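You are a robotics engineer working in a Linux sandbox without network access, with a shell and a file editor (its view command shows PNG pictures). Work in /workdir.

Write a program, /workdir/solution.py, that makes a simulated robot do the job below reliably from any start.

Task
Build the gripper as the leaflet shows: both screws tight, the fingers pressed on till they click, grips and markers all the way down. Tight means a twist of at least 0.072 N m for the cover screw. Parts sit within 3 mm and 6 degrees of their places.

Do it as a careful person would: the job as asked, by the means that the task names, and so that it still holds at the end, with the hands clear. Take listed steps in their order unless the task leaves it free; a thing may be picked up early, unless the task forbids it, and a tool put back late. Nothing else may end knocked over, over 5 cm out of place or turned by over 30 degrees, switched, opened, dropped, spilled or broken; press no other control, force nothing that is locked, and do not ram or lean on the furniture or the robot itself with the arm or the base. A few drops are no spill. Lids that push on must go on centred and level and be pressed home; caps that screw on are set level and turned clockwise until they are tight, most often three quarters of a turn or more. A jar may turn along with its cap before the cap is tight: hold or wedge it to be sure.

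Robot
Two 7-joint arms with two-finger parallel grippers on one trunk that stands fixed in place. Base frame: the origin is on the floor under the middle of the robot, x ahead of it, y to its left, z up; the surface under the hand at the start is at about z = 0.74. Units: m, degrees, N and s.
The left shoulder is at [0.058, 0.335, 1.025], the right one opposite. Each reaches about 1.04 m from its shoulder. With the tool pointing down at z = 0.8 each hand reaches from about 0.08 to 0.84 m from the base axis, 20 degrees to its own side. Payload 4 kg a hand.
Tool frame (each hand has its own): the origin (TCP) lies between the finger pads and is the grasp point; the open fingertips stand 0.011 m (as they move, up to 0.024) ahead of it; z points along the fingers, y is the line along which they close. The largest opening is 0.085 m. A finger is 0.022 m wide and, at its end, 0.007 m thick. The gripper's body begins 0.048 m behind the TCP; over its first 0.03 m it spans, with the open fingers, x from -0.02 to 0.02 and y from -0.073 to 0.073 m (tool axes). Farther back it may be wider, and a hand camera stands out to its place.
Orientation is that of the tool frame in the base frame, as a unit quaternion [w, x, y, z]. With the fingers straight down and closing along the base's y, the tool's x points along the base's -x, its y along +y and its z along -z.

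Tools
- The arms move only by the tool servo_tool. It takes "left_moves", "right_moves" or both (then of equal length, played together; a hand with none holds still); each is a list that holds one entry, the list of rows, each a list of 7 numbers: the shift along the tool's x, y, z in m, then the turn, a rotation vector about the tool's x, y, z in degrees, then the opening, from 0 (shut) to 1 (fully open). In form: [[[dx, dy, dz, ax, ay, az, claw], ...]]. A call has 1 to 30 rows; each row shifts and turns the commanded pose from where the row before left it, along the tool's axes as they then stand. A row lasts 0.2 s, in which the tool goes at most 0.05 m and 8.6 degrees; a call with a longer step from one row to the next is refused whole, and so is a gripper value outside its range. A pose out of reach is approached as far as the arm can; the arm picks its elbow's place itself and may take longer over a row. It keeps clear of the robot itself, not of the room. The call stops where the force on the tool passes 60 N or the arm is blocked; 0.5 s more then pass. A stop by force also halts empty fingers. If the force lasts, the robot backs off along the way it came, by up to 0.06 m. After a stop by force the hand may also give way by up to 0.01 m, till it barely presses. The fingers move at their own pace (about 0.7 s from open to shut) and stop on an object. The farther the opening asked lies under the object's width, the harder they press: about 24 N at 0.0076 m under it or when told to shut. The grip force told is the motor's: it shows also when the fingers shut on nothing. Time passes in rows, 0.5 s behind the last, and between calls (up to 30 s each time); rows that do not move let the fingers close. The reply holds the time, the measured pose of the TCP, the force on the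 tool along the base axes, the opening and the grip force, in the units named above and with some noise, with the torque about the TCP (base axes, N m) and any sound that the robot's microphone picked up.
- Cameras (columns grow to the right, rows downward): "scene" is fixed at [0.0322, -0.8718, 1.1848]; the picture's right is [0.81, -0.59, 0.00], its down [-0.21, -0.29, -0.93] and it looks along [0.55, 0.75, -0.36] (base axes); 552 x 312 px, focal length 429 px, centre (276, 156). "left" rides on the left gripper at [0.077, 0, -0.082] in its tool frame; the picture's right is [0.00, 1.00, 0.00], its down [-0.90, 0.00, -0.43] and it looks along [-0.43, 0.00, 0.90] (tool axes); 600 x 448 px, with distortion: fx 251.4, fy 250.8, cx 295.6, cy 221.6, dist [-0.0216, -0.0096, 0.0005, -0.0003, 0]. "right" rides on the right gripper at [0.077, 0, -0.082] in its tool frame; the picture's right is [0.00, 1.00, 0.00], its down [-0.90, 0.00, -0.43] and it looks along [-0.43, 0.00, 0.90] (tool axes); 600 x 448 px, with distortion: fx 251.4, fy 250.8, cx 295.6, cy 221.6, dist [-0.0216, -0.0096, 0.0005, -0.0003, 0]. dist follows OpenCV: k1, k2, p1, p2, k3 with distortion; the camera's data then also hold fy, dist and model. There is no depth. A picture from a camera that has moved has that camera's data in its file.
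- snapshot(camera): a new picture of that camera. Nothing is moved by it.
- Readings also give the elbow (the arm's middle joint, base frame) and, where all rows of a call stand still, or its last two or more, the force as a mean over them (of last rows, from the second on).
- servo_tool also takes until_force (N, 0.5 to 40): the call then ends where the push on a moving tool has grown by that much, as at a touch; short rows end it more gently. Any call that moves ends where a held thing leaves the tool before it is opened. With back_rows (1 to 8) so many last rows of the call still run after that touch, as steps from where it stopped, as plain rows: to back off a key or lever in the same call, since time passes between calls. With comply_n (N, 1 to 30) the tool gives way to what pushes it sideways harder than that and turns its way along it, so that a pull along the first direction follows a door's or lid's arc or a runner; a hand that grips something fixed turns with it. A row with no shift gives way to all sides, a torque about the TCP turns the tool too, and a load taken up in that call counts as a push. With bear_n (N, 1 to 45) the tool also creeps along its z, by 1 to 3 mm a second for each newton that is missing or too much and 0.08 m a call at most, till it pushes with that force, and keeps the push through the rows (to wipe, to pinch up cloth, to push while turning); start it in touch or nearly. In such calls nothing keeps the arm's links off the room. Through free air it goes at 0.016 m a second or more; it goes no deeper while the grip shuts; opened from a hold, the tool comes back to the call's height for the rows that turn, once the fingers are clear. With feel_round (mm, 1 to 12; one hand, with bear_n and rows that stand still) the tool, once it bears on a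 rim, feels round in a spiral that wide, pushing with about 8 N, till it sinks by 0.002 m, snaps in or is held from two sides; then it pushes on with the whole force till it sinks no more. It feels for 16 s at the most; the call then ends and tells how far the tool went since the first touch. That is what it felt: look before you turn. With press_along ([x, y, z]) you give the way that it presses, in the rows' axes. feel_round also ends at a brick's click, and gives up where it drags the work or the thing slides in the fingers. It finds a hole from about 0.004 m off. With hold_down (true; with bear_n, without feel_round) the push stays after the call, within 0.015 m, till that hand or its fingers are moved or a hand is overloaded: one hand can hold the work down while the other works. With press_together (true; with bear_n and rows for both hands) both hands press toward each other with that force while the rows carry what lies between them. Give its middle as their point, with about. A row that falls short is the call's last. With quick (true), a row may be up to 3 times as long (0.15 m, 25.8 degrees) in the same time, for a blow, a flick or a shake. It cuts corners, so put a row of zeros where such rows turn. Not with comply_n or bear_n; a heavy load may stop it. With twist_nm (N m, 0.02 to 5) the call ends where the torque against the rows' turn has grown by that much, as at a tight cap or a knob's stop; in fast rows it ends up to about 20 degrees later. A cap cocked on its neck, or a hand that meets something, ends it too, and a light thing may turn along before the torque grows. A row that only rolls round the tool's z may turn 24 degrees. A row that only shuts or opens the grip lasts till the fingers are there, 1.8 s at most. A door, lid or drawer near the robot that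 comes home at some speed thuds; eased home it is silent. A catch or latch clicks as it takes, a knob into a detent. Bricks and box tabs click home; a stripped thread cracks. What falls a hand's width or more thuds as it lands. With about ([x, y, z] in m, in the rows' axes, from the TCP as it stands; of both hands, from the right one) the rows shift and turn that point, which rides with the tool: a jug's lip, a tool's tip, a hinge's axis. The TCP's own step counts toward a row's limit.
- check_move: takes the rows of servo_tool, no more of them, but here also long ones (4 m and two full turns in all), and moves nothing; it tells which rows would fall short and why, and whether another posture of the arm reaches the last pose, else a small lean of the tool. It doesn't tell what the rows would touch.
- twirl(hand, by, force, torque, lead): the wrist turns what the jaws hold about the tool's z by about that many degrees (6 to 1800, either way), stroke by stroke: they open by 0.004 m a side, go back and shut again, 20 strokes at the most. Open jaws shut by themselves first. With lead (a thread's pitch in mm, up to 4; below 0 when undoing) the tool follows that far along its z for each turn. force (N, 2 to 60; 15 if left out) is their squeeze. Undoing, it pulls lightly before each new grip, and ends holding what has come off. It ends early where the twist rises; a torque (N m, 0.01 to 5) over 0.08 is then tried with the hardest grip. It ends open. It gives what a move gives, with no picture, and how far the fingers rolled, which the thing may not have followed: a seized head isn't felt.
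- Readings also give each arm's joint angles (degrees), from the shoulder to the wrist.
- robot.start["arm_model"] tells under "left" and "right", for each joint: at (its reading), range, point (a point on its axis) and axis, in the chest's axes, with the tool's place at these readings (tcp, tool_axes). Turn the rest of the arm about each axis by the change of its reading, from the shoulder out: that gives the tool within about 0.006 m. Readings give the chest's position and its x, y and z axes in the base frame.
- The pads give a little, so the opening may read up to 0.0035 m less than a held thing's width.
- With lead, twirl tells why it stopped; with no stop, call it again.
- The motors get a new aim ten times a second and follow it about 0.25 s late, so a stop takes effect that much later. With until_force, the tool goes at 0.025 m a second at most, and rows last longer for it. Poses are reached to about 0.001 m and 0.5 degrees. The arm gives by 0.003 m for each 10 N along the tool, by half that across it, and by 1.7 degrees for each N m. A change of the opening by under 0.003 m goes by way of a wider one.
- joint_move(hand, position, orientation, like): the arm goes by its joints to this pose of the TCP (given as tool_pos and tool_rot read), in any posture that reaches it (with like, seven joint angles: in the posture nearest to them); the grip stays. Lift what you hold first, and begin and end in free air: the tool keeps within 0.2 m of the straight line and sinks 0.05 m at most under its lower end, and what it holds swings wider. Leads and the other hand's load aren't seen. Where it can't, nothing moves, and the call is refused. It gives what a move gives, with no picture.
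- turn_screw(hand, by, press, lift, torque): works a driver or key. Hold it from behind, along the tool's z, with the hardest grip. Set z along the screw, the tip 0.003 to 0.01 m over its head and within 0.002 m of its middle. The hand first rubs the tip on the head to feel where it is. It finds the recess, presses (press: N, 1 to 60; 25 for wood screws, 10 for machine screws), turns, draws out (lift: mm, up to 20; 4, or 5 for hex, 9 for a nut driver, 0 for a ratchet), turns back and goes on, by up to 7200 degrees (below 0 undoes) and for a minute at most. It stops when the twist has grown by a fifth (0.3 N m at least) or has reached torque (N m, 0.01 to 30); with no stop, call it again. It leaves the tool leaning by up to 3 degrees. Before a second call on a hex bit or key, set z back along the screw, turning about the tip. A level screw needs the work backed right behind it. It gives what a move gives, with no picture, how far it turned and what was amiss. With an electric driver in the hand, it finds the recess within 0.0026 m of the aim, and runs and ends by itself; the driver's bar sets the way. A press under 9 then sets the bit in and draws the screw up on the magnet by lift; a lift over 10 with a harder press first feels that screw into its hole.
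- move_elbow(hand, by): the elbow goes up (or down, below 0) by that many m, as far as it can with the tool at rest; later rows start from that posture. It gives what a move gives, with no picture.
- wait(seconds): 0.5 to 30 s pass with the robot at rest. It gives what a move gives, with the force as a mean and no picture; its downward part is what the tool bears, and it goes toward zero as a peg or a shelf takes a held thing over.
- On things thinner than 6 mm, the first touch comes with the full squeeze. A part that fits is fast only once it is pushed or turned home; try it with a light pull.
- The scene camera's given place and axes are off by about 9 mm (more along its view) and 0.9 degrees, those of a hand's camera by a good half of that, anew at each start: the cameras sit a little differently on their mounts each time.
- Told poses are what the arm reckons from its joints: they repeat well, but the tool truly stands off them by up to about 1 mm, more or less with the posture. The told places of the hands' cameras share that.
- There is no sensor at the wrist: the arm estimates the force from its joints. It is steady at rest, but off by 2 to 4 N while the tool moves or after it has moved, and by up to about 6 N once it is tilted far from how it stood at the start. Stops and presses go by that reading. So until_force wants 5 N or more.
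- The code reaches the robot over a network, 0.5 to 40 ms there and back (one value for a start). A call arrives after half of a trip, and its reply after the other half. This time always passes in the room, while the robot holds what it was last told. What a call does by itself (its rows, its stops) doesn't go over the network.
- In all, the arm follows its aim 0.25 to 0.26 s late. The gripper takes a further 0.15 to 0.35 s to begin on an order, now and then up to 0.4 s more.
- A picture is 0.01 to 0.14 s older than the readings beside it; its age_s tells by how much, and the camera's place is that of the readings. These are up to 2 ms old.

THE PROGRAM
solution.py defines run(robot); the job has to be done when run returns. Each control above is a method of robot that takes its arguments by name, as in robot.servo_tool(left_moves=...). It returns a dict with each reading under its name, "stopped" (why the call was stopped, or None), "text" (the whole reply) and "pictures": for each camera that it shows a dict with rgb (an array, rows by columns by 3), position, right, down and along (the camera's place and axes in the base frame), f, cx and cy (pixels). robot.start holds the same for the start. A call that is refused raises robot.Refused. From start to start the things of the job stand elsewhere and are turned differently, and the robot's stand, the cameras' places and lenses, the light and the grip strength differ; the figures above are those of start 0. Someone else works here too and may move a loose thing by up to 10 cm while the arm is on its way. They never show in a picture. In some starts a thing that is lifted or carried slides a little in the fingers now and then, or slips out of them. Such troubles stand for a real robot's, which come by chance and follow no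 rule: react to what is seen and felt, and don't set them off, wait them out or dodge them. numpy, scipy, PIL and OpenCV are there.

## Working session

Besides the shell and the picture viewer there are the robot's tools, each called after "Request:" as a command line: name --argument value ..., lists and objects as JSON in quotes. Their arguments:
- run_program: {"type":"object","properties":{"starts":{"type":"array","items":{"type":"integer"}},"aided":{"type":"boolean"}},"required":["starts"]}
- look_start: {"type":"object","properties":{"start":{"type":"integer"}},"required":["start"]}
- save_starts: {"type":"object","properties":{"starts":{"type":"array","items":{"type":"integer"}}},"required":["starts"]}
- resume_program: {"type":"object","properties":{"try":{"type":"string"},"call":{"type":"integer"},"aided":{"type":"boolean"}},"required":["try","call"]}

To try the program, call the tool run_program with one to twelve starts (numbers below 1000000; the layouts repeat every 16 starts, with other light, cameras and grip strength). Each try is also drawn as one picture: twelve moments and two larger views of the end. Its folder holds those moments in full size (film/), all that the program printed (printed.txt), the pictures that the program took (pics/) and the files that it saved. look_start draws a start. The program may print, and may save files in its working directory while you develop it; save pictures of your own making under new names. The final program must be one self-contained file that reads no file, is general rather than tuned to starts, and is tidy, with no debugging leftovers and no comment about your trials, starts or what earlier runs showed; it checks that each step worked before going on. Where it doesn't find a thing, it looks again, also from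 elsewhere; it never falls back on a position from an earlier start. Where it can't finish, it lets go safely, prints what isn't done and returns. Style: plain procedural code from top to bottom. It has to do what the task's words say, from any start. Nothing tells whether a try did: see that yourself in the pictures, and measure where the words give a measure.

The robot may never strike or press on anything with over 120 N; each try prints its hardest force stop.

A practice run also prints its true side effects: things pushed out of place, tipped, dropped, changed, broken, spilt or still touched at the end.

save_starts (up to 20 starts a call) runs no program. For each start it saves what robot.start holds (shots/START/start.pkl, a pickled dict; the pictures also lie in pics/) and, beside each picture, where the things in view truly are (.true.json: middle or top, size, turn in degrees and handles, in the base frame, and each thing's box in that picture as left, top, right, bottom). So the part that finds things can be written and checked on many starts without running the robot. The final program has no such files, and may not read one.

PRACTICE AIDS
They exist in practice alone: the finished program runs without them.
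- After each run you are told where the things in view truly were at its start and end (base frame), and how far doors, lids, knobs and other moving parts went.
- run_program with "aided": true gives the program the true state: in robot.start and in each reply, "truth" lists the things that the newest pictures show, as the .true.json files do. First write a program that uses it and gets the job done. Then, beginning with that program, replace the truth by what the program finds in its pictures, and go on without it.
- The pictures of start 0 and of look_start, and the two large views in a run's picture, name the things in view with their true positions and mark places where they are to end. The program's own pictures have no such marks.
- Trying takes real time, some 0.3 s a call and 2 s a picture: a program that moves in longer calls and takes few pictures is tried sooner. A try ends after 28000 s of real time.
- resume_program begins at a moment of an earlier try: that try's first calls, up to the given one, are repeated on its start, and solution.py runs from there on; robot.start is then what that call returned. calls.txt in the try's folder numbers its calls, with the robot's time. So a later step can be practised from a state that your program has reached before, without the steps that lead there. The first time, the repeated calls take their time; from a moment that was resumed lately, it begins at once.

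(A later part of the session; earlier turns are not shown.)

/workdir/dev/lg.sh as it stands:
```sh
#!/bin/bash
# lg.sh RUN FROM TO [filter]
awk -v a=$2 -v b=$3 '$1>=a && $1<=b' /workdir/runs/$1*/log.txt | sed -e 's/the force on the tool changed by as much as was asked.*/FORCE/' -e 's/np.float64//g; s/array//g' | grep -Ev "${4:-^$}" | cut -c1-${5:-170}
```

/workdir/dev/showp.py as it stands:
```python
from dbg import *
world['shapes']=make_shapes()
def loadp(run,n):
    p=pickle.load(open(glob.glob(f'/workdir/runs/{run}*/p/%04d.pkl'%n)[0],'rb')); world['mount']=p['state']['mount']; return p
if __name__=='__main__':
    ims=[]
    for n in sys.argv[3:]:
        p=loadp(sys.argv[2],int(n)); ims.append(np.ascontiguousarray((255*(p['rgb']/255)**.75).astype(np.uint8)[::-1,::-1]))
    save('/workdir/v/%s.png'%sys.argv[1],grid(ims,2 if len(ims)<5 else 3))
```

```bash
cd /workdir; dev/lg.sh 041_start3 398 615 'FORCE|hold|work |between|confirm|width|plan' 150
```

```text
398 ========= add finger t 802.1 cpu 116 MB 292
409 parent rack sup 0.48 d 0.06 -0.11 -0.01 0.23 0.25 0.79 | at -35.46 -0.21 42.29 0.23 0.25 0.88
412 parent rack sup 0.47 d 0.26 0.14 -0.02 -0.21 -0.16 0.42 | at -35.20 -0.07 42.27 0.02 0.08 1.29
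416 entry 0.29 -0.12 16.10 0.10 -0.29 -0.15 F [-1.1, 2.2, 4.2]
417 down 0.60 0.27 15.90 0.10 -0.29 -0.15 F [-0.3, 2.1, 0.5]
418    > heard: snap
418 pressed -0.47 0.76 3.80 0.09 -0.77 -0.15 F [-0.7, 2.0, 0.1]
419    > heard: pop
421 parent rack sup 0.53 d -2.18 -0.30 -0.00 0.17 0.06 -0.94 | at -37.37 -0.42 42.27 0.19 0.14 0.35
424 parent rack sup 0.53 d -0.11 0.01 -0.02 -0.19 0.00 0.54 | at -37.49 -0.40 42.25 0.00 0.14 0.90
430 entry -0.42 -0.14 17.04 0.03 0.48 0.43 F [0.2, 1.1, 6.8]
431 down -0.11 0.07 17.24 0.19 0.48 0.42 F [-0.4, 2.2, 1.4]
432    > the left tool went since the first touch: [-0.0021, 0.0017, -0.0135]
432    > heard: snap
432    > stopped in row 2 (left hand): it sank and bears again, or is held from two sides; the commanded pose is now the measured one
432 felt 2.15 1.73 3.53 -0.82 -0.47 -0.03 F [0.0, 2.0, 1.0]
433 pressed 1.98 1.39 3.24 -0.73 -0.23 0.05 F [-1.3, 2.2, 0.2]
434    > heard: pop
436 parent rack sup 0.50 d -0.21 -0.24 -0.01 0.53 -0.09 -0.42 | at -37.70 -0.65 42.25 0.53 0.05 0.48
439 parent rack sup 0.50 d -0.16 -0.08 -0.00 -0.11 0.18 -0.88 | at -37.86 -0.73 42.24 0.42 0.24 -0.40
445 entry -0.34 -0.19 15.89 -0.13 -0.02 -0.03 F [0.4, 1.6, -1.3]
446 down 0.12 -0.43 15.29 -0.05 -0.10 -0.03 F [0.4, 1.8, -1.1]
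447    > the left tool went since the first touch: [0.0001, 0.0017, -0.0121]
447    > heard: snap
447    > stopped in row 2 (left hand): it sank and bears again, or is held from two sides; the commanded pose is now the measured one
447 felt 1.33 0.18 3.19 1.01 0.61 -0.05 F [0.1, 0.9, 0.1]
448 pressed 1.11 0.16 3.09 0.69 0.78 0.04 F [-0.6, 2.0, 0.9]
449    > heard: pop
449 TROUBLE the finger does not go in @ insist add
454 set_down finger sup 0.00 d 0.00 0.00 1.24 0.19 -0.02 0.00 | at 375.61 89.06 740.24 0.18 0.08 59.92
471 parent rack sup 0.51 d 0.10 0.08 -0.00 -0.32 -0.08 -0.66 | at -37.76 -0.65 42.24 0.10 0.16 -1.06
474 parent rack sup 0.50 d -0.13 0.12 -0.02 -0.29 0.22 0.59 | at -37.88 -0.52 42.22 -0.19 0.38 -0.47
480 entry 0.03 -0.50 16.46 0.09 -0.05 -0.16 F [0.1, 1.8, -2.0]
481 down -0.49 0.58 12.46 0.09 -0.05 -0.16 F [-0.8, 2.7, -0.2]
482    > heard: snap
482 pressed -0.09 0.76 0.56 0.09 -0.05 -0.16 F [-0.9, 2.4, 0.3]
488 inspect finger sup 0.66 d 0.42 0.65 1.24 -0.06 0.51 -0.17 | at -37.23 0.23 62.86 -0.06 0.51 -0.63
488 ========= add finger t 934.2 cpu 130 MB 292
489    > left hand out of reach, approached as far as the arm can: row 1
502 parent rack sup 0.55 d 0.24 0.13 0.01 -0.27 0.05 -0.21 | at 35.90 0.39 42.31 0.07 0.42 -179.30
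505 parent rack sup 0.54 d 0.12 0.36 0.01 0.22 -0.16 -0.02 | at 35.79 0.03 42.32 -0.19 0.08 -179.32
507 entry 0.07 0.06 15.94 0.16 -0.41 -0.05 F [0.4, 2.1, -0.8]
508 down 0.52 0.30 12.24 0.08 -0.33 -0.05 F [0.3, 2.1, -0.2]
509 pressed 0.62 0.60 11.74 0.08 -0.33 -0.05 F [0.9, 2.0, 0.3]
512 parent rack sup 0.58 d 2.36 0.29 -0.02 -0.27 0.36 0.25 | at 33.43 -0.29 42.30 0.37 0.50 -179.08
515 parent rack sup 0.55 d -0.18 -0.03 0.00 0.35 0.18 -0.85 | at 33.62 -0.25 42.30 0.66 -0.05 -179.93
521 entry -0.29 0.12 15.53 0.13 0.04 0.25 F [0.5, 2.4, -1.2]
522 down -0.69 0.73 11.54 0.13 0.04 0.25 F [0.0, 2.4, -0.1]
523    > the left tool went since the first touch: [-0.0004, 0.0002, -0.0116]
523    > heard: snap
523    > stopped in row 2 (left hand): it sank and bears again, or is held from two sides; the commanded pose is now the measured one
523 felt -0.36 0.12 -0.67 -0.19 -0.12 0.25 F [0.5, 1.7, -1.3]
524 pressed 0.14 0.42 -0.67 -0.19 -0.12 0.25 F [0.2, 2.0, -1.2]
530 inspect finger sup 0.70 d 0.74 -0.41 0.45 -0.24 0.17 -0.29 | at 32.63 0.18 62.15 -0.27 -0.38 179.78
530 ========= add grip t 997.9 cpu 140 MB 303
545 parent finger sup 0.63 d 2.16 -0.08 0.02 -0.07 0.22 -0.80 | at -35.07 0.13 61.63 -0.07 0.22 -1.43
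548 parent finger sup 0.65 d -0.10 -0.12 0.01 0.05 0.01 -0.00 | at -35.17 0.01 61.64 -0.01 0.22 -1.44
550 entry -0.12 -0.30 19.86 -0.26 0.15 0.07 F [-0.4, 1.4, -1.2]
551 down 0.20 0.21 16.46 -0.27 0.26 -0.04 F [-1.1, 1.0, -0.1]
552 pressed -0.35 0.69 16.16 -0.26 0.15 -0.04 F [-0.7, 2.1, -0.2]
555 parent finger sup 0.63 d -0.05 -0.01 -0.00 0.16 -0.22 -0.07 | at -35.21 -0.00 61.64 0.15 -0.00 -1.50
558 parent finger sup 0.65 d -0.00 0.01 -0.02 -0.09 -0.12 -0.02 | at -35.22 0.01 61.62 0.05 -0.12 -1.52
564 entry -0.09 -0.29 20.31 0.07 -0.27 0.24 F [0.2, 2.5, -1.0]
565 down -0.49 -0.00 16.51 0.07 -0.27 0.12 F [-0.5, 2.4, 0.3]
566    > the left tool went since the first touch: [-0.003, 0.0031, -0.0173]
566    > stopped in row 2 (left hand): it sank and bears again, or is held from two sides; the commanded pose is now the measured one
566 felt 2.52 2.87 -1.19 -0.17 -0.52 0.92 F [0.9, 3.1, 0.0]
567 pressed 1.48 2.51 -1.20 -0.40 -0.40 0.81 F [-0.2, 5.8, 13.3]
573 inspect grip sup 0.74 d 0.12 1.49 -1.27 0.13 0.77 0.54 | at -32.95 1.39 96.36 0.14 0.76 -0.98
573 ========= add grip t 1067.2 cpu 151 MB 311
588 parent finger sup 0.69 d -2.56 0.04 0.03 0.04 0.15 -0.57 | at 35.19 0.13 61.74 -0.23 0.07 179.20
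591 parent finger sup 0.64 d 0.01 -0.06 0.02 0.07 0.21 0.31 | at 35.19 0.19 61.75 -0.56 0.18 179.51
592 entry 0.24 0.09 19.88 -0.04 -0.17 0.15 F [0.3, 1.2, -1.3]
593 down 0.14 -0.12 17.18 -0.04 -0.17 0.15 F [0.6, 1.6, -0.6]
594 pressed 0.04 -0.72 16.88 -0.04 -0.17 0.15 F [0.6, 1.5, 0.2]
597 parent finger sup 0.61 d 0.25 0.08 0.01 0.11 -0.09 0.34 | at 34.94 0.11 61.76 -0.41 0.35 179.85
600 parent finger sup 0.63 d 0.24 0.04 0.01 0.07 -0.06 -0.03 | at 34.70 0.07 61.77 -0.31 0.46 179.81
606 entry -0.67 0.05 19.96 -0.22 0.20 0.04 F [-0.5, 1.6, -0.5]
607 down 0.13 -0.76 17.16 -0.22 0.20 0.04 F [-0.2, 1.2, 0.6]
608    > the left tool went since the first touch: [-0.0016, 0.0007, -0.0163]
608    > stopped in row 2 (left hand): it sank and bears again, or is held from two sides; the commanded pose is now the measured one
608 felt 0.79 0.83 0.66 -0.22 0.08 0.04 F [-0.4, 2.0, -0.6]
609 pressed 0.79 0.13 0.36 -0.22 0.08 0.04 F [-0.5, 2.1, 0.0]
615 inspect grip sup 0.66 d -0.89 -0.23 0.80 0.75 1.28 0.64 | at 31.39 0.13 98.57 0.76 1.28 0.45
615 ========= add marker t 1128.5 cpu 162 MB 318
```

```bash
cd /workdir/dev; python -c "
import pickle
p=pickle.load(open('../runs/041_start3/p/0505.pkl','rb'))
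for t in p['truth']: print(t)
"; cat ov.py | head -40; cd ..; dev/lg.sh 041_start3 398 425 'FORCE' 170
```

```text
{'name': 'gripper housing', 'centre': [0.333, -0.071, 0.764], 'size': [0.142, 0.058, 0.053], 'yaw': -91.0, 'tilt': 0, 'foot_top_z': [0.738, 0.791]}
{'name': 'servo', 'centre': [0.333, -0.071, 0.768], 'size': [0.04, 0.022, 0.044], 'yaw': -91.0, 'tilt': 0, 'foot_top_z': [0.746, 0.79]}
{'name': 'pinion', 'centre': [0.333, -0.071, 0.785], 'size': [0.024, 0.024, 0.01], 'yaw': -65.0, 'tilt': 0, 'foot_top_z': [0.78, 0.79]}
{'name': 'jaw rack', 'centre': [0.339, -0.08, 0.797], 'size': [0.072, 0.026, 0.034], 'yaw': 90.0, 'tilt': 0, 'foot_top_z': [0.78, 0.813]}
{'name': 'jaw rack', 'centre': [0.327, -0.063, 0.797], 'size': [0.072, 0.026, 0.034], 'yaw': -91.0, 'tilt': 0, 'foot_top_z': [0.78, 0.813]}
{'name': 'slotted cover', 'centre': [0.333, -0.071, 0.795], 'size': [0.142, 0.058, 0.008], 'yaw': 90.0, 'tilt': 0, 'foot_top_z': [0.791, 0.799]}
{'name': 'finger grip', 'centre': [0.642, 0.135, 0.752], 'size': [0.016, 0.02, 0.024], 'yaw': 78.0, 'tilt': 0, 'foot_top_z': [0.74, 0.764]}
{'name': 'finger marker', 'centre': [0.534, -0.056, 0.749], 'size': [0.018, 0.018, 0.018], 'yaw': 62.0, 'tilt': 0, 'foot_top_z': [0.74, 0.758]}
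{'name': 'finger grip', 'centre': [0.686, 0.142, 0.752], 'size': [0.016, 0.02, 0.024], 'yaw': 60.0, 'tilt': 0, 'foot_top_z': [0.74, 0.764]}
{'name': 'finger marker', 'centre': [0.542, -0.318, 0.749], 'size': [0.018, 0.018, 0.018], 'yaw': 64.0, 'tilt': 0, 'foot_top_z': [0.74, 0.758]}
{'name': 'cover screw', 'centre': [0.332, -0.131, 0.793], 'size': [0.009, 0.009, 0.02], 'yaw': 81.0, 'tilt': 0, 'foot_top_z': [0.783, 0.803]}
{'name': 'gripper finger', 'centre': [0.333, -0.119, 0.827], 'size': [0.038, 0.017, 0.054], 'yaw': 89.0, 'tilt': 0, 'foot_top_z': [0.8, 0.854]}
{'name': 'gripper finger', 'centre': [0.332, -0.026, 0.851], 'size': [0.038, 0.017, 0.054], 'yaw': -90.0, 'tilt': 1, 'foot_top_z': [0.824, 0.878]}
{'name': 'cross screwdriver', 'centre': [0.666, -0.396, 0.755], 'size': [0.204, 0.034, 0.031], 'yaw': 163.0, 'tilt': 0, 'foot_top_z': [0.74, 0.771], 'handles': [[0.72, -0.412, 0.755]]}
# python ov.py OUT RUN kind call... : fit kind freely in logged picture(s) and draw
from showp import *
def state_pose(p,kind):
    st=p['state']; C=camera(p); c=[]
    for k,T in st['things']:
        if k==kind: c.append(T)
    for h,(k,T) in st['held'].items():
        if k==kind and h==p['hand']: return p['tool']@T
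    H=[T for k,T in st['things'] if k=='housing']
    for k,T in st['built']:
        if k==kind: c.append(H[0]@T)
    return min(c,key=lambda T:norm(T[:3,3]-p['tool'][:3,3]))
if __name__=='__main__':
    ims=[]; kind=sys.argv[3]
    for n in sys.argv[4:]:
        p=loadp(sys.argv[2],int(n)); T0=state_pose(p,kind); sh=world['shapes'][kind]
        T,s=fit(sh,T0,[(p,[own_hand(p)])],T0,belief(5,3),(3,2,1.5,1.2,1.2,1.2)); print(n,show6(T0),show6(T),s)
        ims+=[draw(p,[(sh,T,[own_hand(p)])],size=520,r=.8)]
    save('/workdir/v/%s.png'%sys.argv[1],grid(ims,2 if len(ims)<5 else 3))
398 ========= add finger t 802.1 cpu 116 MB 292
398 plan finger 0.7577 ('left', (0.017, 0.039), 0)
400 confirm finger sup 0.66 d -0.84 -1.00 -0.48 -0.48 0.10 -0.15 | at 684.52 335.10 737.90 -0.63 -0.87 127.14
403 between finger sup 0.75 d -0.25 0.41 -0.12 0.64 -0.04 0.24 | at 684.35 334.65 737.78 -0.24 -0.18 127.39
406 width 0.0168 0.017 42.8
409 hold finger sup 0.56 d 2.05 -0.28 0.06 0.44 2.58 -1.03 | at 1.12 -0.28 38.48 -179.51 1.61 3.87
409 confirm housing sup 0.61 d 0.68 -0.60 -0.40 1.11 0.27 0.53 | at 332.34 -70.11 737.21 0.59 1.23 89.44
409 work housing sup 0.43 d 0.11 -0.11 0.20 -1.05 -0.44 0.07 | at 332.46 -70.00 737.41 0.12 0.06 89.52
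409 parent rack sup 0.48 d 0.06 -0.11 -0.01 0.23 0.25 0.79 | at -35.46 -0.21 42.29 0.23 0.25 0.88
412 hold finger sup 0.59 d 0.47 0.24 0.03 -0.32 0.50 -0.30 | at 1.59 -0.04 38.52 -179.80 2.10 4.67
412 work housing sup 0.55 d 0.17 -0.38 -0.42 0.00 0.02 0.03 | at 332.84 -69.83 736.99 0.10 0.08 89.55
412 parent rack sup 0.47 d 0.26 0.14 -0.02 -0.21 -0.16 0.42 | at -35.20 -0.07 42.27 0.02 0.08 1.29
416 entry 0.29 -0.12 16.10 0.10 -0.29 -0.15 F [-1.1, 2.2, 4.2]
417 down 0.60 0.27 15.90 0.10 -0.29 -0.15 F [-0.3, 2.1, 0.5]
418    > heard: snap
418 pressed -0.47 0.76 3.80 0.09 -0.77 -0.15 F [-0.7, 2.0, 0.1]
419    > heard: pop
421 hold finger sup 0.54 d -0.14 -0.05 0.09 0.10 0.03 0.04 | at 1.45 -0.10 38.61 -179.70 2.03 4.72
421 confirm housing sup 0.66 d -0.61 0.49 0.06 1.32 0.09 0.23 | at 332.34 -70.43 737.04 1.07 1.19 89.77
421 work housing sup 0.40 d 0.39 -0.05 0.34 -1.32 -0.11 0.09 | at 332.40 -70.05 737.38 0.12 0.06 89.87
421 parent rack sup 0.53 d -2.18 -0.30 -0.00 0.17 0.06 -0.94 | at -37.37 -0.42 42.27 0.19 0.14 0.35
424 hold finger sup 0.56 d 0.47 0.15 0.09 -0.17 0.52 -0.43 | at 1.92 0.05 38.70 -179.84 2.72 5.53
424 work housing sup 0.47 d 0.06 -0.49 -0.10 0.04 0.00 0.04 | at 332.89 -69.99 737.28 0.15 0.10 89.91
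424 parent rack sup 0.53 d -0.11 0.01 -0.02 -0.19 0.00 0.54 | at -37.49 -0.40 42.25 0.00 0.14 0.90
```

```bash
cd /workdir; dev/lg.sh 041_start0 212 345 'FORCE|confirm hous' 150; echo; dev/lg.sh 041_start2 213 370 'FORCE|confirm hous|work' 150
```

```text
212 work housing sup 0.79 d 0.05 0.62 0.04 -0.17 0.02 -0.14 | at 328.33 -29.56 737.43 -0.10 0.03 89.54
212 inspect cover sup 0.93 d 0.10 0.16 0.28 -0.03 0.23 0.06 | at 0.10 0.16 52.98 -0.03 0.23 0.06
212 ========= add screw t 310.4 cpu 102 MB 292
213    > right hand out of reach, approached as far as the arm can: row 1
213 plan screw 1.2536 ('left', (0.0089, 0.030899999999999997), 0)
214    > right hand out of reach, approached as far as the arm can: row 1
216 confirm screw sup 0.65 d -1.68 -0.09 0.29 -0.51 1.97 -14.54 | at 570.38 -145.81 738.81 0.74 0.40 -20.62
219 between screw sup 0.67 d -0.23 0.39 -0.27 0.57 0.42 -4.16 | at 570.30 -145.35 738.55 1.37 0.74 -24.78
226 width 0.0092 0.0089 23.8
229 hold screw sup 0.64 d -0.48 -0.41 -0.03 0.68 -0.03 0.00 | at -0.52 -0.41 38.44 -155.45 89.74 0.76
229 work housing sup 0.58 d 0.21 0.07 -0.28 0.80 -0.29 -0.03 | at 328.86 -29.71 737.52 -0.08 -0.07 89.60
232 hold screw sup 0.72 d 0.13 -0.12 -0.02 0.32 0.79 0.00 | at -0.40 -0.54 38.42 -155.54 89.80 2.09
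232 work housing sup 0.67 d -0.04 0.68 0.29 0.07 0.08 0.02 | at 328.17 -29.75 737.81 -0.08 0.05 89.62
236 entry 0.26 -0.16 13.35 -0.34 -0.20 -0.10 F [-0.4, -0.6, 0.9]
237 down -0.00 -0.30 10.56 -0.20 -0.12 -0.10 F [-0.8, 0.2, 1.4]
238 pressed 0.51 0.01 10.06 -0.20 -0.12 -0.10 F [0.8, -0.5, 1.4]
241 hold screw sup 0.73 d -0.31 0.22 0.03 -0.32 -0.59 -0.02 | at -0.71 -0.32 38.46 -155.52 89.81 1.04
241 work housing sup 0.62 d 0.23 0.04 -0.37 0.80 -0.26 -0.11 | at 328.83 -29.72 737.73 -0.07 -0.07 89.52
244 hold screw sup 0.72 d 0.58 0.15 -0.01 -0.25 1.26 -0.00 | at -0.13 -0.16 38.44 155.47 -89.81 -2.56
244 work housing sup 0.66 d -0.08 0.60 0.26 0.06 0.08 0.05 | at 328.22 -29.79 737.99 -0.08 0.04 89.57
250 entry 0.46 -0.65 13.76 -0.16 -0.08 -0.19 F [-1.0, -1.2, 0.3]
251 down -0.25 0.35 2.06 -0.16 -0.08 -0.03 F [0.2, -0.9, 2.5]
252 pressed -0.12 0.31 1.96 -0.16 -0.08 -0.03 F [0.8, -0.9, 2.7]
258 work housing sup 0.71 d -0.17 -0.36 -0.09 -0.07 0.03 0.17 | at 328.58 -29.96 737.90 -0.16 0.02 89.74
258 inspect screw sup 0.50 d 0.54 0.31 0.32 -0.09 0.10 0.04 | at 60.04 -0.51 49.02 0.04 0.16 -119.96
258 ========= add screw t 366.5 cpu 111 MB 292
259    > right hand out of reach, approached as far as the arm can: row 1
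259 plan screw 1.4049 ('right', (0.0089, 0.030899999999999997), 0)
262 confirm screw sup 0.62 d -0.54 0.86 -0.47 -0.16 1.15 9.99 | at 591.49 -262.82 739.02 0.09 0.52 12.10
265 between screw sup 0.66 d -0.10 -0.26 -0.66 -0.02 -1.28 10.66 | at 591.44 -263.09 738.36 0.25 -0.76 22.75
272 width 0.0088 0.0089 23.7
275 hold screw sup 0.78 d -0.58 0.09 -0.02 -0.14 -0.68 0.01 | at -0.62 0.09 38.32 173.55 46.52 1.02
275 work housing sup 0.78 d -0.07 -0.03 0.01 -0.01 0.24 0.07 | at 330.06 -29.77 738.14 0.01 -0.03 89.93
278 hold screw sup 0.72 d 0.28 0.05 -0.03 -0.09 0.66 -0.00 | at -0.35 0.14 38.29 173.63 46.54 -0.02
278 work housing sup 0.72 d -0.13 0.16 -0.20 -0.06 0.01 0.11 | at 329.90 -29.90 737.95 -0.04 -0.07 90.04
284 entry 0.17 0.18 13.39 -0.32 -0.10 0.11 F [3.0, -0.7, -2.2]
285 down 0.71 -0.77 10.08 -0.32 -0.10 0.11 F [0.4, 0.3, -0.8]
286 pressed 0.16 -0.62 9.88 -0.18 -0.02 0.11 F [0.1, 0.3, -1.7]
289 hold screw sup 0.80 d -0.39 -0.07 -0.01 0.09 -0.74 0.02 | at -0.74 0.07 38.29 173.52 46.54 1.15
289 work housing sup 0.78 d 0.00 0.01 0.04 0.04 0.22 -0.01 | at 329.93 -29.63 738.40 0.03 -0.03 89.95
292 hold screw sup 0.66 d 0.46 -0.00 -0.04 -0.01 0.95 0.01 | at -0.28 0.07 38.24 173.75 46.61 -0.30
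292 work housing sup 0.74 d 0.01 0.01 -0.20 -0.03 -0.03 0.08 | at 329.92 -29.62 738.20 0.02 -0.09 90.03
295 entry 0.20 -0.29 13.23 -0.09 -0.24 -0.39 F [0.0, -0.3, -1.7]
296 down 0.65 -0.49 9.83 -0.09 -0.24 -0.39 F [2.0, -0.4, -0.3]
297    > the right tool went since the first touch: [-0.0015, -0.0019, -0.01]
297    > stopped in row 2 (right hand): it sank and bears again, or is held from two sides; the commanded pose is now the measured one
297 felt -1.80 -0.49 -0.46 0.03 0.20 -0.23 F [2.1, 0.3, 0.1]
303 work housing sup 0.58 d 0.57 -0.36 0.06 0.09 0.03 -0.31 | at 330.29 -29.05 738.26 0.07 0.01 89.72
303 inspect screw sup 0.49 d 0.13 -0.08 -0.98 0.15 0.13 0.02 | at -59.88 -0.08 47.72 0.18 0.09 -29.98
303 ========= screw_down  t 432.3 cpu 119 MB 298
304 brace right 0 55 down
306 work housing sup 0.59 d 0.08 -0.02 -0.09 -0.11 -0.23 -0.06 | at 328.67 -29.87 737.45 -0.01 0.01 89.42
308 work housing sup 0.59 d 0.03 -0.09 -0.09 -0.24 -0.20 -0.02 | at 328.64 -30.07 737.43 0.01 0.02 89.39
310 width 0.058 0.058 23.1
312 work housing sup 0.53 d 0.02 -0.04 -0.00 -0.13 -0.29 -0.15 | at 327.19 -29.87 737.47 -0.03 0.05 88.69
314 work housing sup 0.53 d 0.08 0.07 0.13 0.03 -0.00 -0.03 | at 327.12 -29.79 737.60 -0.01 0.08 88.66
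314 head screw sup 0.18 d -0.10 -0.19 -0.00 0.38 -0.22 -0.00 | at 59.93 -0.33 48.70 0.00 -0.53 -119.96
321 touch -0.003
321 TROUBLE the fingers do not get round the screw's head @ insist screw_down
328    > right hand out of reach, approached as far as the arm can: row 1
328 brace right 180 35 down
330 work housing sup 0.63 d 0.10 0.14 -0.14 0.37 -0.27 -0.02 | at 327.81 -28.85 738.75 -0.04 0.01 88.94
332 work housing sup 0.62 d 0.05 0.03 -0.37 0.21 -0.46 0.02 | at 327.90 -28.84 738.99 -0.06 0.02 88.96
334 width 0.058 0.058 23.6
336 work housing sup 0.63 d 0.01 0.01 -0.06 0.04 -0.05 -0.01 | at 327.68 -29.04 738.58 -0.01 -0.01 88.80
338 work housing sup 0.60 d -0.00 -0.14 -0.34 -0.03 -0.04 0.01 | at 327.82 -29.05 738.24 0.00 -0.06 88.81
338 head screw sup 0.42 d -0.01 0.04 0.25 -0.26 0.02 -0.01 | at 59.97 -0.34 48.95 -0.14 0.28 -119.98
345 touch 0.0002

213 inspect cover sup 0.81 d -0.27 -0.19 -0.38 -0.10 -0.68 0.04 | at -0.27 -0.19 52.32 -0.10 -0.68 0.04
213 ========= add screw t 286.0 cpu 82 MB 287
213 plan screw 0.8871 ('left', (0.0089, 0.030899999999999997), 0)
215 confirm screw sup 0.68 d 0.80 0.94 0.39 -1.91 -0.75 -14.28 | at 480.53 -108.85 739.16 -1.30 0.64 -7.54
218 between screw sup 0.66 d 0.29 -0.20 0.49 0.02 -0.15 0.58 | at 480.79 -109.07 739.66 -1.29 0.49 -6.96
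225 width 0.0092 0.0089 28.5
228 hold screw sup 0.62 d 0.43 0.14 0.07 -0.26 -0.51 0.02 | at 0.21 0.14 38.70 155.85 -89.95 0.67
231 hold screw sup 0.62 d 0.64 0.14 0.01 -0.30 0.74 -0.00 | at 0.85 0.27 38.72 155.31 -89.64 -0.10
237 entry -0.52 0.71 12.35 0.04 0.31 0.21 F [0.1, -0.9, 0.6]
238 down 0.01 0.41 2.65 0.04 0.31 0.21 F [0.2, 0.0, 1.7]
239 pressed 0.09 0.46 2.65 0.04 0.31 0.21 F [0.1, 0.0, 1.8]
242 hold screw sup 0.67 d -0.33 0.01 0.02 -0.16 -0.84 0.02 | at 0.52 0.28 38.74 155.57 -89.75 1.17
245 hold screw sup 0.61 d 0.21 0.13 -0.01 -0.27 0.46 0.00 | at 0.73 0.40 38.73 155.17 -89.51 0.76
250 entry 0.04 0.19 13.26 0.11 -0.31 -0.03 F [0.4, 0.5, 0.3]
251 down -0.25 0.34 2.26 0.11 -0.31 -0.03 F [-0.1, -0.3, 1.6]
252 pressed -0.07 0.22 2.26 0.11 -0.31 -0.03 F [-0.1, -0.3, 1.1]
258 inspect screw sup 0.49 d -0.51 -0.40 -0.87 0.12 -0.09 -0.05 | at 59.77 0.57 47.83 -0.02 -0.18 -120.05
258 ========= add screw t 344.3 cpu 93 MB 287
258 plan screw 0.9451 ('left', (0.0089, 0.030899999999999997), 0)
260 confirm screw sup 0.62 d 0.81 0.60 0.31 0.03 -1.84 -1.45 | at 598.47 32.75 738.83 1.12 -0.64 -5.08
263 between screw sup 0.53 d 0.44 0.48 -0.25 0.74 -1.07 -6.35 | at 598.95 33.19 738.59 1.85 -1.68 -11.44
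270 width 0.0089 0.0089 28.5
273 hold screw sup 0.73 d 0.01 0.37 0.04 -0.61 0.06 -0.02 | at -0.61 0.37 38.39 126.88 -126.93 0.51
276 hold screw sup 0.66 d 0.55 0.05 0.02 -0.10 1.02 -0.00 | at -0.06 0.42 38.41 126.32 -126.36 -0.52
282 entry 0.69 0.63 13.35 -0.13 -0.16 -0.21 F [-0.2, -1.4, 0.3]
283 down 0.11 -0.23 2.75 -0.13 -0.16 -0.21 F [-0.4, 0.3, 1.8]
284 pressed 0.11 -0.43 2.64 -0.13 -0.16 -0.21 F [0.1, 0.8, 1.7]
287 hold screw sup 0.62 d -0.49 0.10 0.02 -0.20 -0.75 0.03 | at -0.56 0.51 38.43 126.62 -126.61 0.53
290 hold screw sup 0.61 d 0.31 0.03 0.01 -0.06 0.84 -0.00 | at -0.25 0.54 38.43 126.18 -126.15 -0.33
296 entry -0.38 0.44 13.43 0.08 0.08 0.22 F [0.3, -0.3, 0.7]
297 down 0.04 0.08 2.73 0.08 0.08 0.22 F [-0.4, 1.1, 2.4]
298    > the left tool went since the first touch: [-0.0008, 0.0045, -0.0039]
298    > stopped in row 2 (left hand): it sank and bears again, or is held from two sides; the commanded pose is now the measured one
298 felt -0.44 3.74 -1.27 -0.89 -0.24 -0.04 F [3.1, 3.8, 1.8]
304 inspect screw sup 0.59 d 0.06 1.85 2.26 -0.63 0.23 0.05 | at -58.28 -0.18 50.96 -0.31 0.67 -89.95
304 ========= screw_down  t 410.4 cpu 100 MB 287
305 brace right 0 55 down
311 width 0.0581 0.058 28.9
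315 head screw sup 0.46 d 0.05 -0.23 -3.52 0.55 0.21 -0.01 | at 59.54 0.64 45.18 0.55 -0.46 -120.05
322 touch -0.0072
322 TROUBLE the fingers do not get round the screw's head @ insist screw_down
328 brace right 0 55 down
334 width 0.0581 0.058 28.8
338 head screw sup 0.51 d -0.05 -0.09 -2.13 0.04 -0.21 -0.00 | at 59.50 0.73 43.05 -0.19 -0.17 -120.06
345 touch -0.0089
345 TROUBLE the fingers do not get round the screw's head @ insist screw_down
351 brace right 0 55 down
357 width 0.0581 0.058 28.4
361 head screw sup 0.47 d -0.01 -0.04 -0.29 -0.01 -0.14 -0.01 | at 59.46 0.76 42.76 -0.16 -0.08 -120.06
368 touch -0.0011
```

```bash
cd /workdir/dev; cat > tr.py <<'E'
import pickle,sys,glob,numpy as np
run,name,a,b=sys.argv[1],sys.argv[2],int(sys.argv[3]),int(sys.argv[4]); last=None
for f in sorted(glob.glob('/workdir/runs/%s/p/*.pkl'%run)):
    n=int(f[-8:-4])
    if a<=n<=b:
        tr=pickle.load(open(f,'rb'))['truth'] or []
        H=[t for t in tr if 'housing' in t['name']]
        if not H: continue
        H=H[0]; c,s=np.cos(np.radians(H['yaw'])),np.sin(np.radians(H['yaw'])); row=[]
        for t in tr:
            if name in t['name'] and 'driver' not in t['name']:
                d=(np.array(t['centre'])-H['centre'])*1e3
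                if abs(d[:2]).max()<90: row.append((round(c*d[0]+s*d[1]),round(-s*d[0]+c*d[1]),round((t['foot_top_z'][1]-H['foot_top_z'][0])*1e3),t['yaw'],t['tilt']))
        if row!=last: print(n,H['centre'],H['yaw'],row)
        last=row
E
for s in 0 2 3 4; do echo == $s; python tr.py 041_start$s screw 225 600 | head -24; done; cd ..; grep -E "^[0-9]+ (down|pressed|felt|inspect screw|head)" runs/041_start3/log.txt | sed -n 10,24p | cut -c1-130;  dev/lg.sh 041_start4 224 330 'FORCE|confirm hous|work|hold|width' 130
```

```text
== 0
229 [0.33, -0.03, 0.764] 90.0 [(61, 41, 130, 32.0, 4)]
232 [0.33, -0.03, 0.764] 90.0 [(59, 1, 90, 32.0, 3)]
241 [0.33, -0.03, 0.764] 90.0 [(59, 43, 130, 31.0, 1)]
244 [0.33, -0.03, 0.764] 90.0 [(59, 2, 90, 31.0, 1)]
256 [0.33, -0.03, 0.764] 90.0 [(60, 0, 73, 31.0, 11)]
275 [0.33, -0.03, 0.764] 90.0 [(-58, -38, 129, -82.0, 2), (60, 0, 73, 31.0, 11)]
278 [0.33, -0.03, 0.764] 90.0 [(-58, 0, 90, -81.0, 2), (60, 0, 73, 31.0, 11)]
289 [0.33, -0.03, 0.764] 90.0 [(-60, -39, 129, -81.0, 1), (60, 0, 73, 31.0, 12)]
292 [0.33, -0.03, 0.764] 90.0 [(-58, 1, 91, -81.0, 1), (60, 0, 73, 31.0, 12)]
301 [0.33, -0.03, 0.764] 90.0 [(-53, 1, 73, -73.0, 0), (67, -2, 74, 23.0, 19)]
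312 [0.329, -0.03, 0.764] 89.0 [(-53, 1, 73, -73.0, 0), (68, -1, 74, 19.0, 20)]
330 [0.328, -0.029, 0.764] 89.0 [(-55, 0, 73, -73.0, 0), (65, -1, 73, 20.0, 0)]
336 [0.328, -0.029, 0.764] 89.0 [(-55, 1, 73, -73.0, 0), (65, -1, 73, 19.0, 0)]
338 [0.328, -0.029, 0.764] 89.0 [(-54, 1, 73, -73.0, 0), (65, 0, 73, 20.0, 0)]
425 [0.328, -0.03, 0.764] 89.0 [(-60, 1, 74, -88.0, 18), (60, 0, 65, -138.0, 0)]
431 [0.327, -0.03, 0.764] 89.0 [(-60, 1, 74, -87.0, 19), (60, -1, 65, -138.0, 0)]
433 [0.327, -0.029, 0.764] 89.0 [(-61, 1, 74, -87.0, 19), (60, 0, 65, -138.0, 0)]
490 [0.327, -0.029, 0.764] 89.0 [(-60, 2, 74, -88.0, 18), (60, 0, 64, 176.0, 0)]
498 [0.327, -0.029, 0.764] 89.0 [(-61, 2, 74, -88.0, 18), (60, 0, 65, 176.0, 0)]
504 [0.327, -0.029, 0.764] 89.0 [(-60, 1, 74, -87.0, 17), (60, -1, 64, 176.0, 0)]
506 [0.327, -0.029, 0.764] 89.0 [(-60, 1, 74, -86.0, 16), (60, -1, 64, 176.0, 0)]
575 [0.328, -0.029, 0.764] 89.0 [(-60, 0, 65, -147.0, 0), (60, 0, 65, -179.0, 0)]
== 2
228 [0.36, -0.131, 0.764] 90.0 [(59, 39, 129, 61.0, 2)]
231 [0.36, -0.131, 0.764] 90.0 [(60, -1, 90, 61.0, 1)]
242 [0.36, -0.131, 0.764] 90.0 [(61, 39, 129, 61.0, 2)]
245 [0.36, -0.131, 0.764] 90.0 [(61, -1, 90, 61.0, 1)]
256 [0.36, -0.131, 0.764] 90.0 [(60, 0, 73, 64.0, 15)]
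273 [0.36, -0.131, 0.764] 90.0 [(-59, 39, 131, -105.0, 3), (60, 0, 73, 64.0, 15)]
276 [0.36, -0.131, 0.764] 90.0 [(-60, -1, 92, -105.0, 3), (60, 0, 73, 64.0, 15)]
287 [0.36, -0.131, 0.764] 90.0 [(-59, 38, 129, -105.0, 2), (60, 1, 74, 64.0, 18)]
290 [0.36, -0.131, 0.764] 90.0 [(-59, -1, 89, -104.0, 2), (60, 1, 74, 64.0, 18)]
302 [0.36, -0.126, 0.764] 91.0 [(-60, 0, 69, -106.0, 0), (59, 1, 73, 64.0, 18)]
313 [0.361, -0.126, 0.764] 91.0 [(-60, 0, 69, -106.0, 0), (59, 2, 74, 67.0, 18)]
315 [0.361, -0.127, 0.764] 91.0 [(-60, 0, 69, -106.0, 0), (60, 2, 74, 67.0, 18)]
330 [0.361, -0.126, 0.764] 91.0 [(-60, 0, 69, -106.0, 0), (59, 0, 74, 65.0, 18)]
338 [0.361, -0.126, 0.764] 91.0 [(-60, 0, 69, -106.0, 0), (59, 0, 74, 65.0, 19)]
353 [0.361, -0.126, 0.764] 91.0 [(-60, 0, 69, -107.0, 0), (59, 0, 74, 68.0, 18)]
359 [0.361, -0.126, 0.764] 91.0 [(-60, 0, 69, -107.0, 0), (59, 0, 74, 70.0, 19)]
361 [0.361, -0.126, 0.764] 91.0 [(-60, 0, 69, -106.0, 0), (59, 0, 74, 70.0, 19)]
439 [0.362, -0.127, 0.764] 91.0 [(-60, 0, 69, -107.0, 0), (60, -1, 64, 6.0, 0)]
447 [0.362, -0.127, 0.764] 91.0 [(-60, 0, 69, -107.0, 0), (60, -1, 65, 6.0, 0)]
453 [0.362, -0.127, 0.764] 91.0 [(-60, 0, 69, -107.0, 0), (60, -1, 64, 6.0, 0)]
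516 [0.362, -0.127, 0.764] 90.0 [(-60, 0, 64, -157.0, 0), (60, 0, 64, 10.0, 0)]
525 [0.362, -0.127, 0.764] 90.0 [(-60, 0, 65, -157.0, 0), (60, 0, 65, 10.0, 0)]
== 3
225 [0.33, -0.07, 0.764] -90.0 [(-60, -1, 69, -57.0, 0)]
234 [0.33, -0.07, 0.764] -90.0 [(-60, -1, 69, -57.0, 0), (62, -42, 130, 179.0, 2)]
237 [0.33, -0.07, 0.764] -90.0 [(-60, -1, 69, -57.0, 0), (63, -2, 92, 179.0, 3)]
249 [0.33, -0.07, 0.764] -90.0 [(-60, -1, 69, -57.0, 0), (62, -2, 73, 179.0, 0)]
256 [0.33, -0.07, 0.764] -90.0 [(-60, -1, 69, -57.0, 0), (61, -1, 73, 178.0, 10)]
268 [0.329, -0.07, 0.764] -90.0 [(-60, 0, 69, -58.0, 0), (60, 0, 69, -174.0, 0)]
323 [0.331, -0.07, 0.764] -91.0 [(-60, 0, 64, -170.0, 0), (60, 0, 69, -175.0, 0)]
331 [0.331, -0.07, 0.764] -91.0 [(-60, 0, 65, -170.0, 0), (60, 0, 69, -175.0, 0)]
337 [0.331, -0.07, 0.764] -91.0 [(-60, 1, 64, -170.0, 0), (60, 0, 69, -175.0, 0)]
339 [0.332, -0.07, 0.764] -91.0 [(-60, 0, 64, -170.0, 0), (60, 0, 69, -175.0, 0)]
393 [0.332, -0.07, 0.764] -91.0 [(-60, 0, 64, -164.0, 0), (60, 0, 64, 81.0, 0)]
400 [0.332, -0.07, 0.764] -91.0 [(60, 0, 65, 81.0, 0)]
409 [0.332, -0.07, 0.764] -91.0 [(-60, 0, 65, -164.0, 0), (60, 0, 65, 81.0, 0)]
421 [0.333, -0.07, 0.764] -91.0 [(-60, -1, 65, -164.0, 0), (60, 0, 65, 81.0, 0)]
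436 [0.332, -0.07, 0.764] -91.0 [(-60, 0, 65, -164.0, 0), (60, 1, 65, 81.0, 0)]
452 [0.333, -0.071, 0.764] -91.0 [(60, 0, 65, 81.0, 0)]
458 [0.333, -0.071, 0.764] -91.0 [(-60, -1, 65, -164.0, 0), (60, 0, 65, 81.0, 0)]
461 [0.333, -0.071, 0.764] -91.0 [(60, 0, 65, 81.0, 0)]
471 [0.333, -0.071, 0.764] -91.0 [(-60, -1, 65, -164.0, 0), (60, 0, 65, 81.0, 0)]
486 [0.333, -0.071, 0.764] -91.0 [(-60, 0, 65, -164.0, 0), (60, 0, 65, 81.0, 0)]
494 [0.333, -0.071, 0.764] -91.0 [(60, 0, 65, 81.0, 0)]
502 [0.333, -0.071, 0.764] -91.0 [(-60, 0, 65, -164.0, 0), (60, 0, 65, 81.0, 0)]
505 [0.333, -0.071, 0.764] -91.0 [(60, 0, 65, 81.0, 0)]
512 [0.333, -0.071, 0.764] -91.0 [(-60, 0, 65, -164.0, 0), (60, 0, 65, 81.0, 0)]
== 4
229 [0.38, 0.05, 0.764] 90.0 []
242 [0.38, 0.05, 0.764] 90.0 [(59, 40, 131, 148.0, 1)]
245 [0.38, 0.05, 0.764] 90.0 [(58, -2, 91, 147.0, 3)]
256 [0.38, 0.05, 0.764] 90.0 [(58, 39, 129, 148.0, 2)]
259 [0.38, 0.05, 0.764] 90.0 [(58, -1, 91, 148.0, 3)]
267 [0.38, 0.05, 0.764] 90.0 [(60, 0, 74, 145.0, 14)]
274 [0.38, 0.05, 0.764] 90.0 [(61, 0, 73, 145.0, 13)]
297 [0.38, 0.05, 0.764] 90.0 [(59, 38, 129, 151.0, 11)]
300 [0.38, 0.05, 0.764] 90.0 [(58, 0, 90, 152.0, 11)]
311 [0.38, 0.05, 0.764] 90.0 [(59, 40, 128, 152.0, 9)]
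314 [0.38, 0.05, 0.764] 90.0 [(60, 0, 89, 152.0, 7)]
326 [0.381, 0.051, 0.764] 89.0 [(60, 0, 69, 154.0, 0)]
251 inspect screw sup 0.59 d -0.10 0.03 2.93 -0.34 -0.25 -0.09 | at -60.21 0.10 51.63 -0.46 0.07 -90.09
258 inspect screw sup 0.49 d 0.62 0.23 -0.78 -0.15 0.31 0.09 | at -60.01 -0.62 47.92 0.13 0.36 -89.91
270 head screw sup 0.51 d 0.10 0.21 -1.42 -0.41 0.28 -0.00 | at 59.60 -0.25 47.28 -0.10 0.54 -90.11
323 head screw sup 0.36 d 0.15 0.01 -4.44 -0.10 0.33 -0.00 | at 59.61 -0.40 42.85 0.18 0.34 -90.11
339 head screw sup 0.55 d -0.10 0.05 -0.37 -0.30 -0.39 0.02 | at -59.96 -0.52 48.33 -0.55 -0.07 -89.89
393 head screw sup 0.60 d 0.07 -0.10 -2.85 0.16 0.20 -0.01 | at -60.06 -0.59 45.48 0.28 0.03 -89.89
417 down 0.60 0.27 15.90 0.10 -0.29 -0.15 F [-0.3, 2.1, 0.5]
418 pressed -0.47 0.76 3.80 0.09 -0.77 -0.15 F [-0.7, 2.0, 0.1]
431 down -0.11 0.07 17.24 0.19 0.48 0.42 F [-0.4, 2.2, 1.4]
432 felt 2.15 1.73 3.53 -0.82 -0.47 -0.03 F [0.0, 2.0, 1.0]
433 pressed 1.98 1.39 3.24 -0.73 -0.23 0.05 F [-1.3, 2.2, 0.2]
446 down 0.12 -0.43 15.29 -0.05 -0.10 -0.03 F [0.4, 1.8, -1.1]
447 felt 1.33 0.18 3.19 1.01 0.61 -0.05 F [0.1, 0.9, 0.1]
448 pressed 1.11 0.16 3.09 0.69 0.78 0.04 F [-0.6, 2.0, 0.9]
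481 down -0.49 0.58 12.46 0.09 -0.05 -0.16 F [-0.8, 2.7, -0.2]
224 inspect cover sup 0.93 d 0.02 -0.30 -0.47 -0.16 0.17 -0.04 | at 0.02 -0.30 52.23 -0.16 0.17 -0.04
224 ========= add screw t 333.3 cpu 96 MB 287
225    > left hand out of reach, approached as far as the arm can: row 1
226    > right hand out of reach, approached as far as the arm can: row 1
226 plan screw 1.1636 ('right', (0.0089, 0.030899999999999997), 0)
229 confirm screw sup 0.59 d 2.60 0.53 -0.71 0.48 0.91 12.88 | at 554.96 -361.02 739.03 0.36 0.90 13.21
232 between screw sup 0.56 d -0.15 0.88 -0.68 0.96 0.29 -10.31 | at 554.60 -360.19 738.36 1.19 1.32 2.89
251 entry 0.32 -0.37 13.81 0.07 0.14 -0.26 F [0.0, 1.1, 0.5]
252 down 0.52 -0.46 9.71 0.07 0.14 -0.26 F [-1.0, 0.1, 0.9]
253 pressed 0.62 -0.36 9.71 0.07 0.14 -0.26 F [-2.1, 0.4, 1.0]
261 entry -0.04 -0.29 13.18 -0.13 0.08 0.06 F [-1.2, -0.5, 1.2]
262 down -0.36 0.63 1.78 -0.13 0.08 0.06 F [-1.0, -0.2, 1.0]
263 pressed -0.06 0.73 1.78 -0.13 0.08 0.06 F [-1.3, -0.8, 1.1]
269 inspect screw sup 0.52 d -0.12 1.51 3.47 -0.50 -0.39 -0.04 | at 61.52 -0.05 52.17 -0.70 0.09 -90.03
276 inspect screw sup 0.50 d -0.07 1.52 3.32 -0.70 0.03 -0.02 | at 61.53 -0.09 52.02 -0.52 0.57 -90.02
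276 TROUBLE the screw does not sit right @ insist add
278 plan screw 0.983 ('right', (0.0089, 0.030899999999999997), 0)
280 confirm screw sup 0.24 d 0.12 0.06 -0.31 -0.73 0.42 -0.77 | at 581.93 -221.91 738.89 -0.10 -0.07 -0.09
280 TROUBLE the screw is not where it was @ insist add fetch pick grasp confirm
282 plan screw 1.4065 ('left', (0.0089, 0.030899999999999997), 0)
284    > right hand out of reach, approached as far as the arm can: row 1
286 confirm screw sup 0.60 d -1.46 1.33 0.40 0.51 -0.04 -2.25 | at 379.98 112.00 790.76 -0.12 0.16 -3.25
289 between screw sup 0.60 d -0.13 -0.06 -0.70 -1.12 -0.44 -2.59 | at 379.84 111.95 790.06 -1.25 -0.25 -5.84
306 entry 0.43 -0.36 12.85 -0.33 -0.04 -0.17 F [-0.2, 1.3, -0.3]
307 down 0.53 -0.36 11.65 -0.33 -0.04 -0.17 F [-0.7, 1.8, 0.1]
308 pressed 0.53 -0.36 11.65 -0.33 -0.04 -0.17 F [-1.2, 1.0, -1.1]
320 entry 0.30 0.44 13.05 0.26 0.03 0.20 F [-0.2, 0.7, -0.5]
321 down 0.09 0.45 3.45 0.26 0.03 0.20 F [-0.3, 1.1, -0.6]
322    > the left tool went since the first touch: [0.0024, -0.0001, -0.0029]
322 felt 2.66 0.56 0.77 0.83 -0.20 0.02 F [-3.5, 2.2, 3.4]
328 inspect screw sup 0.69 d -0.14 0.60 0.61 -0.98 0.25 0.02 | at 60.61 -0.02 49.31 -0.57 0.96 -89.98
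328 ========= add screw t 482.8 cpu 116 MB 287
329    > right hand out of reach, approached as far as the arm can: row 1
```

```bash
cd /workdir/dev; python -c "
import pickle,glob
for s in (0,2,3,4):
  p=pickle.load(open(sorted(glob.glob('../runs/041_start%d/p/*.pkl'%s))[2],'rb'))
  print(s,[(t['name'][-6:],t['foot_top_z']) for t in p['truth']])
"; cat showp.py; python vb.py s1 041_start0 screw 30 216 219 229 232 | tail -1
```

```text
0 [('ousing', [0.738, 0.791]), ('servo', [0.74, 0.784]), ('pinion', [0.74, 0.75]), ('w rack', [0.74, 0.774]), ('w rack', [0.74, 0.774]), (' cover', [0.74, 0.748]), ('r grip', [0.738, 0.762]), ('marker', [0.738, 0.756]), ('r grip', [0.74, 0.764]), ('marker', [0.74, 0.758]), (' screw', [0.74, 0.76]), (' screw', [0.74, 0.76]), ('finger', [0.738, 0.792]), ('finger', [0.74, 0.794]), ('driver', [0.74, 0.771]), ('eaflet', [0.74, 1.005])]
2 [('ousing', [0.74, 0.793]), ('servo', [0.74, 0.784]), ('pinion', [0.738, 0.748]), ('w rack', [0.74, 0.774]), ('w rack', [0.738, 0.774]), (' cover', [0.74, 0.748]), ('r grip', [0.74, 0.764]), ('marker', [0.738, 0.756]), ('r grip', [0.74, 0.764]), ('marker', [0.74, 0.758]), (' screw', [0.74, 0.76]), (' screw', [0.74, 0.76]), ('finger', [0.74, 0.794]), ('finger', [0.74, 0.794]), ('driver', [0.74, 0.771]), ('r deck', [0.74, 0.757])]
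3 [('ousing', [0.74, 0.793]), ('servo', [0.74, 0.784]), ('pinion', [0.738, 0.748]), ('w rack', [0.738, 0.774]), ('w rack', [0.738, 0.772]), (' cover', [0.74, 0.748]), ('r grip', [0.74, 0.764]), ('marker', [0.74, 0.758]), ('r grip', [0.74, 0.764]), ('marker', [0.74, 0.758]), (' screw', [0.74, 0.76]), (' screw', [0.74, 0.76]), ('finger', [0.738, 0.792]), ('finger', [0.74, 0.794]), ('driver', [0.74, 0.771]), ('r deck', [0.74, 0.757])]
4 [('ousing', [0.74, 0.793]), ('servo', [0.74, 0.784]), ('pinion', [0.738, 0.748]), ('w rack', [0.74, 0.774]), ('w rack', [0.74, 0.774]), (' cover', [0.74, 0.748]), ('r grip', [0.74, 0.764]), ('marker', [0.74, 0.758]), ('r grip', [0.738, 0.762]), ('marker', [0.74, 0.758]), (' screw', [0.74, 0.76]), (' screw', [0.74, 0.76]), ('finger', [0.74, 0.794]), ('finger', [0.74, 0.794]), ('driver', [0.74, 0.771]), ('r deck', [0.74, 0.757])]
from dbg import *
world['shapes']=make_shapes()
def loadp(run,n):
    p=pickle.load(open(glob.glob(f'/workdir/runs/{run}*/p/%04d.pkl'%n)[0],'rb')); world['mount']=p['state']['mount']; return p
if __name__=='__main__':
    ims=[]
    for n in sys.argv[3:]:
        p=loadp(sys.argv[2],int(n)); ims.append(np.ascontiguousarray((255*(p['rgb']/255)**.75).astype(np.uint8)[::-1,::-1]))
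    save('/workdir/v/%s.png'%sys.argv[1],grid(ims,2 if len(ims)<5 else 3))
```

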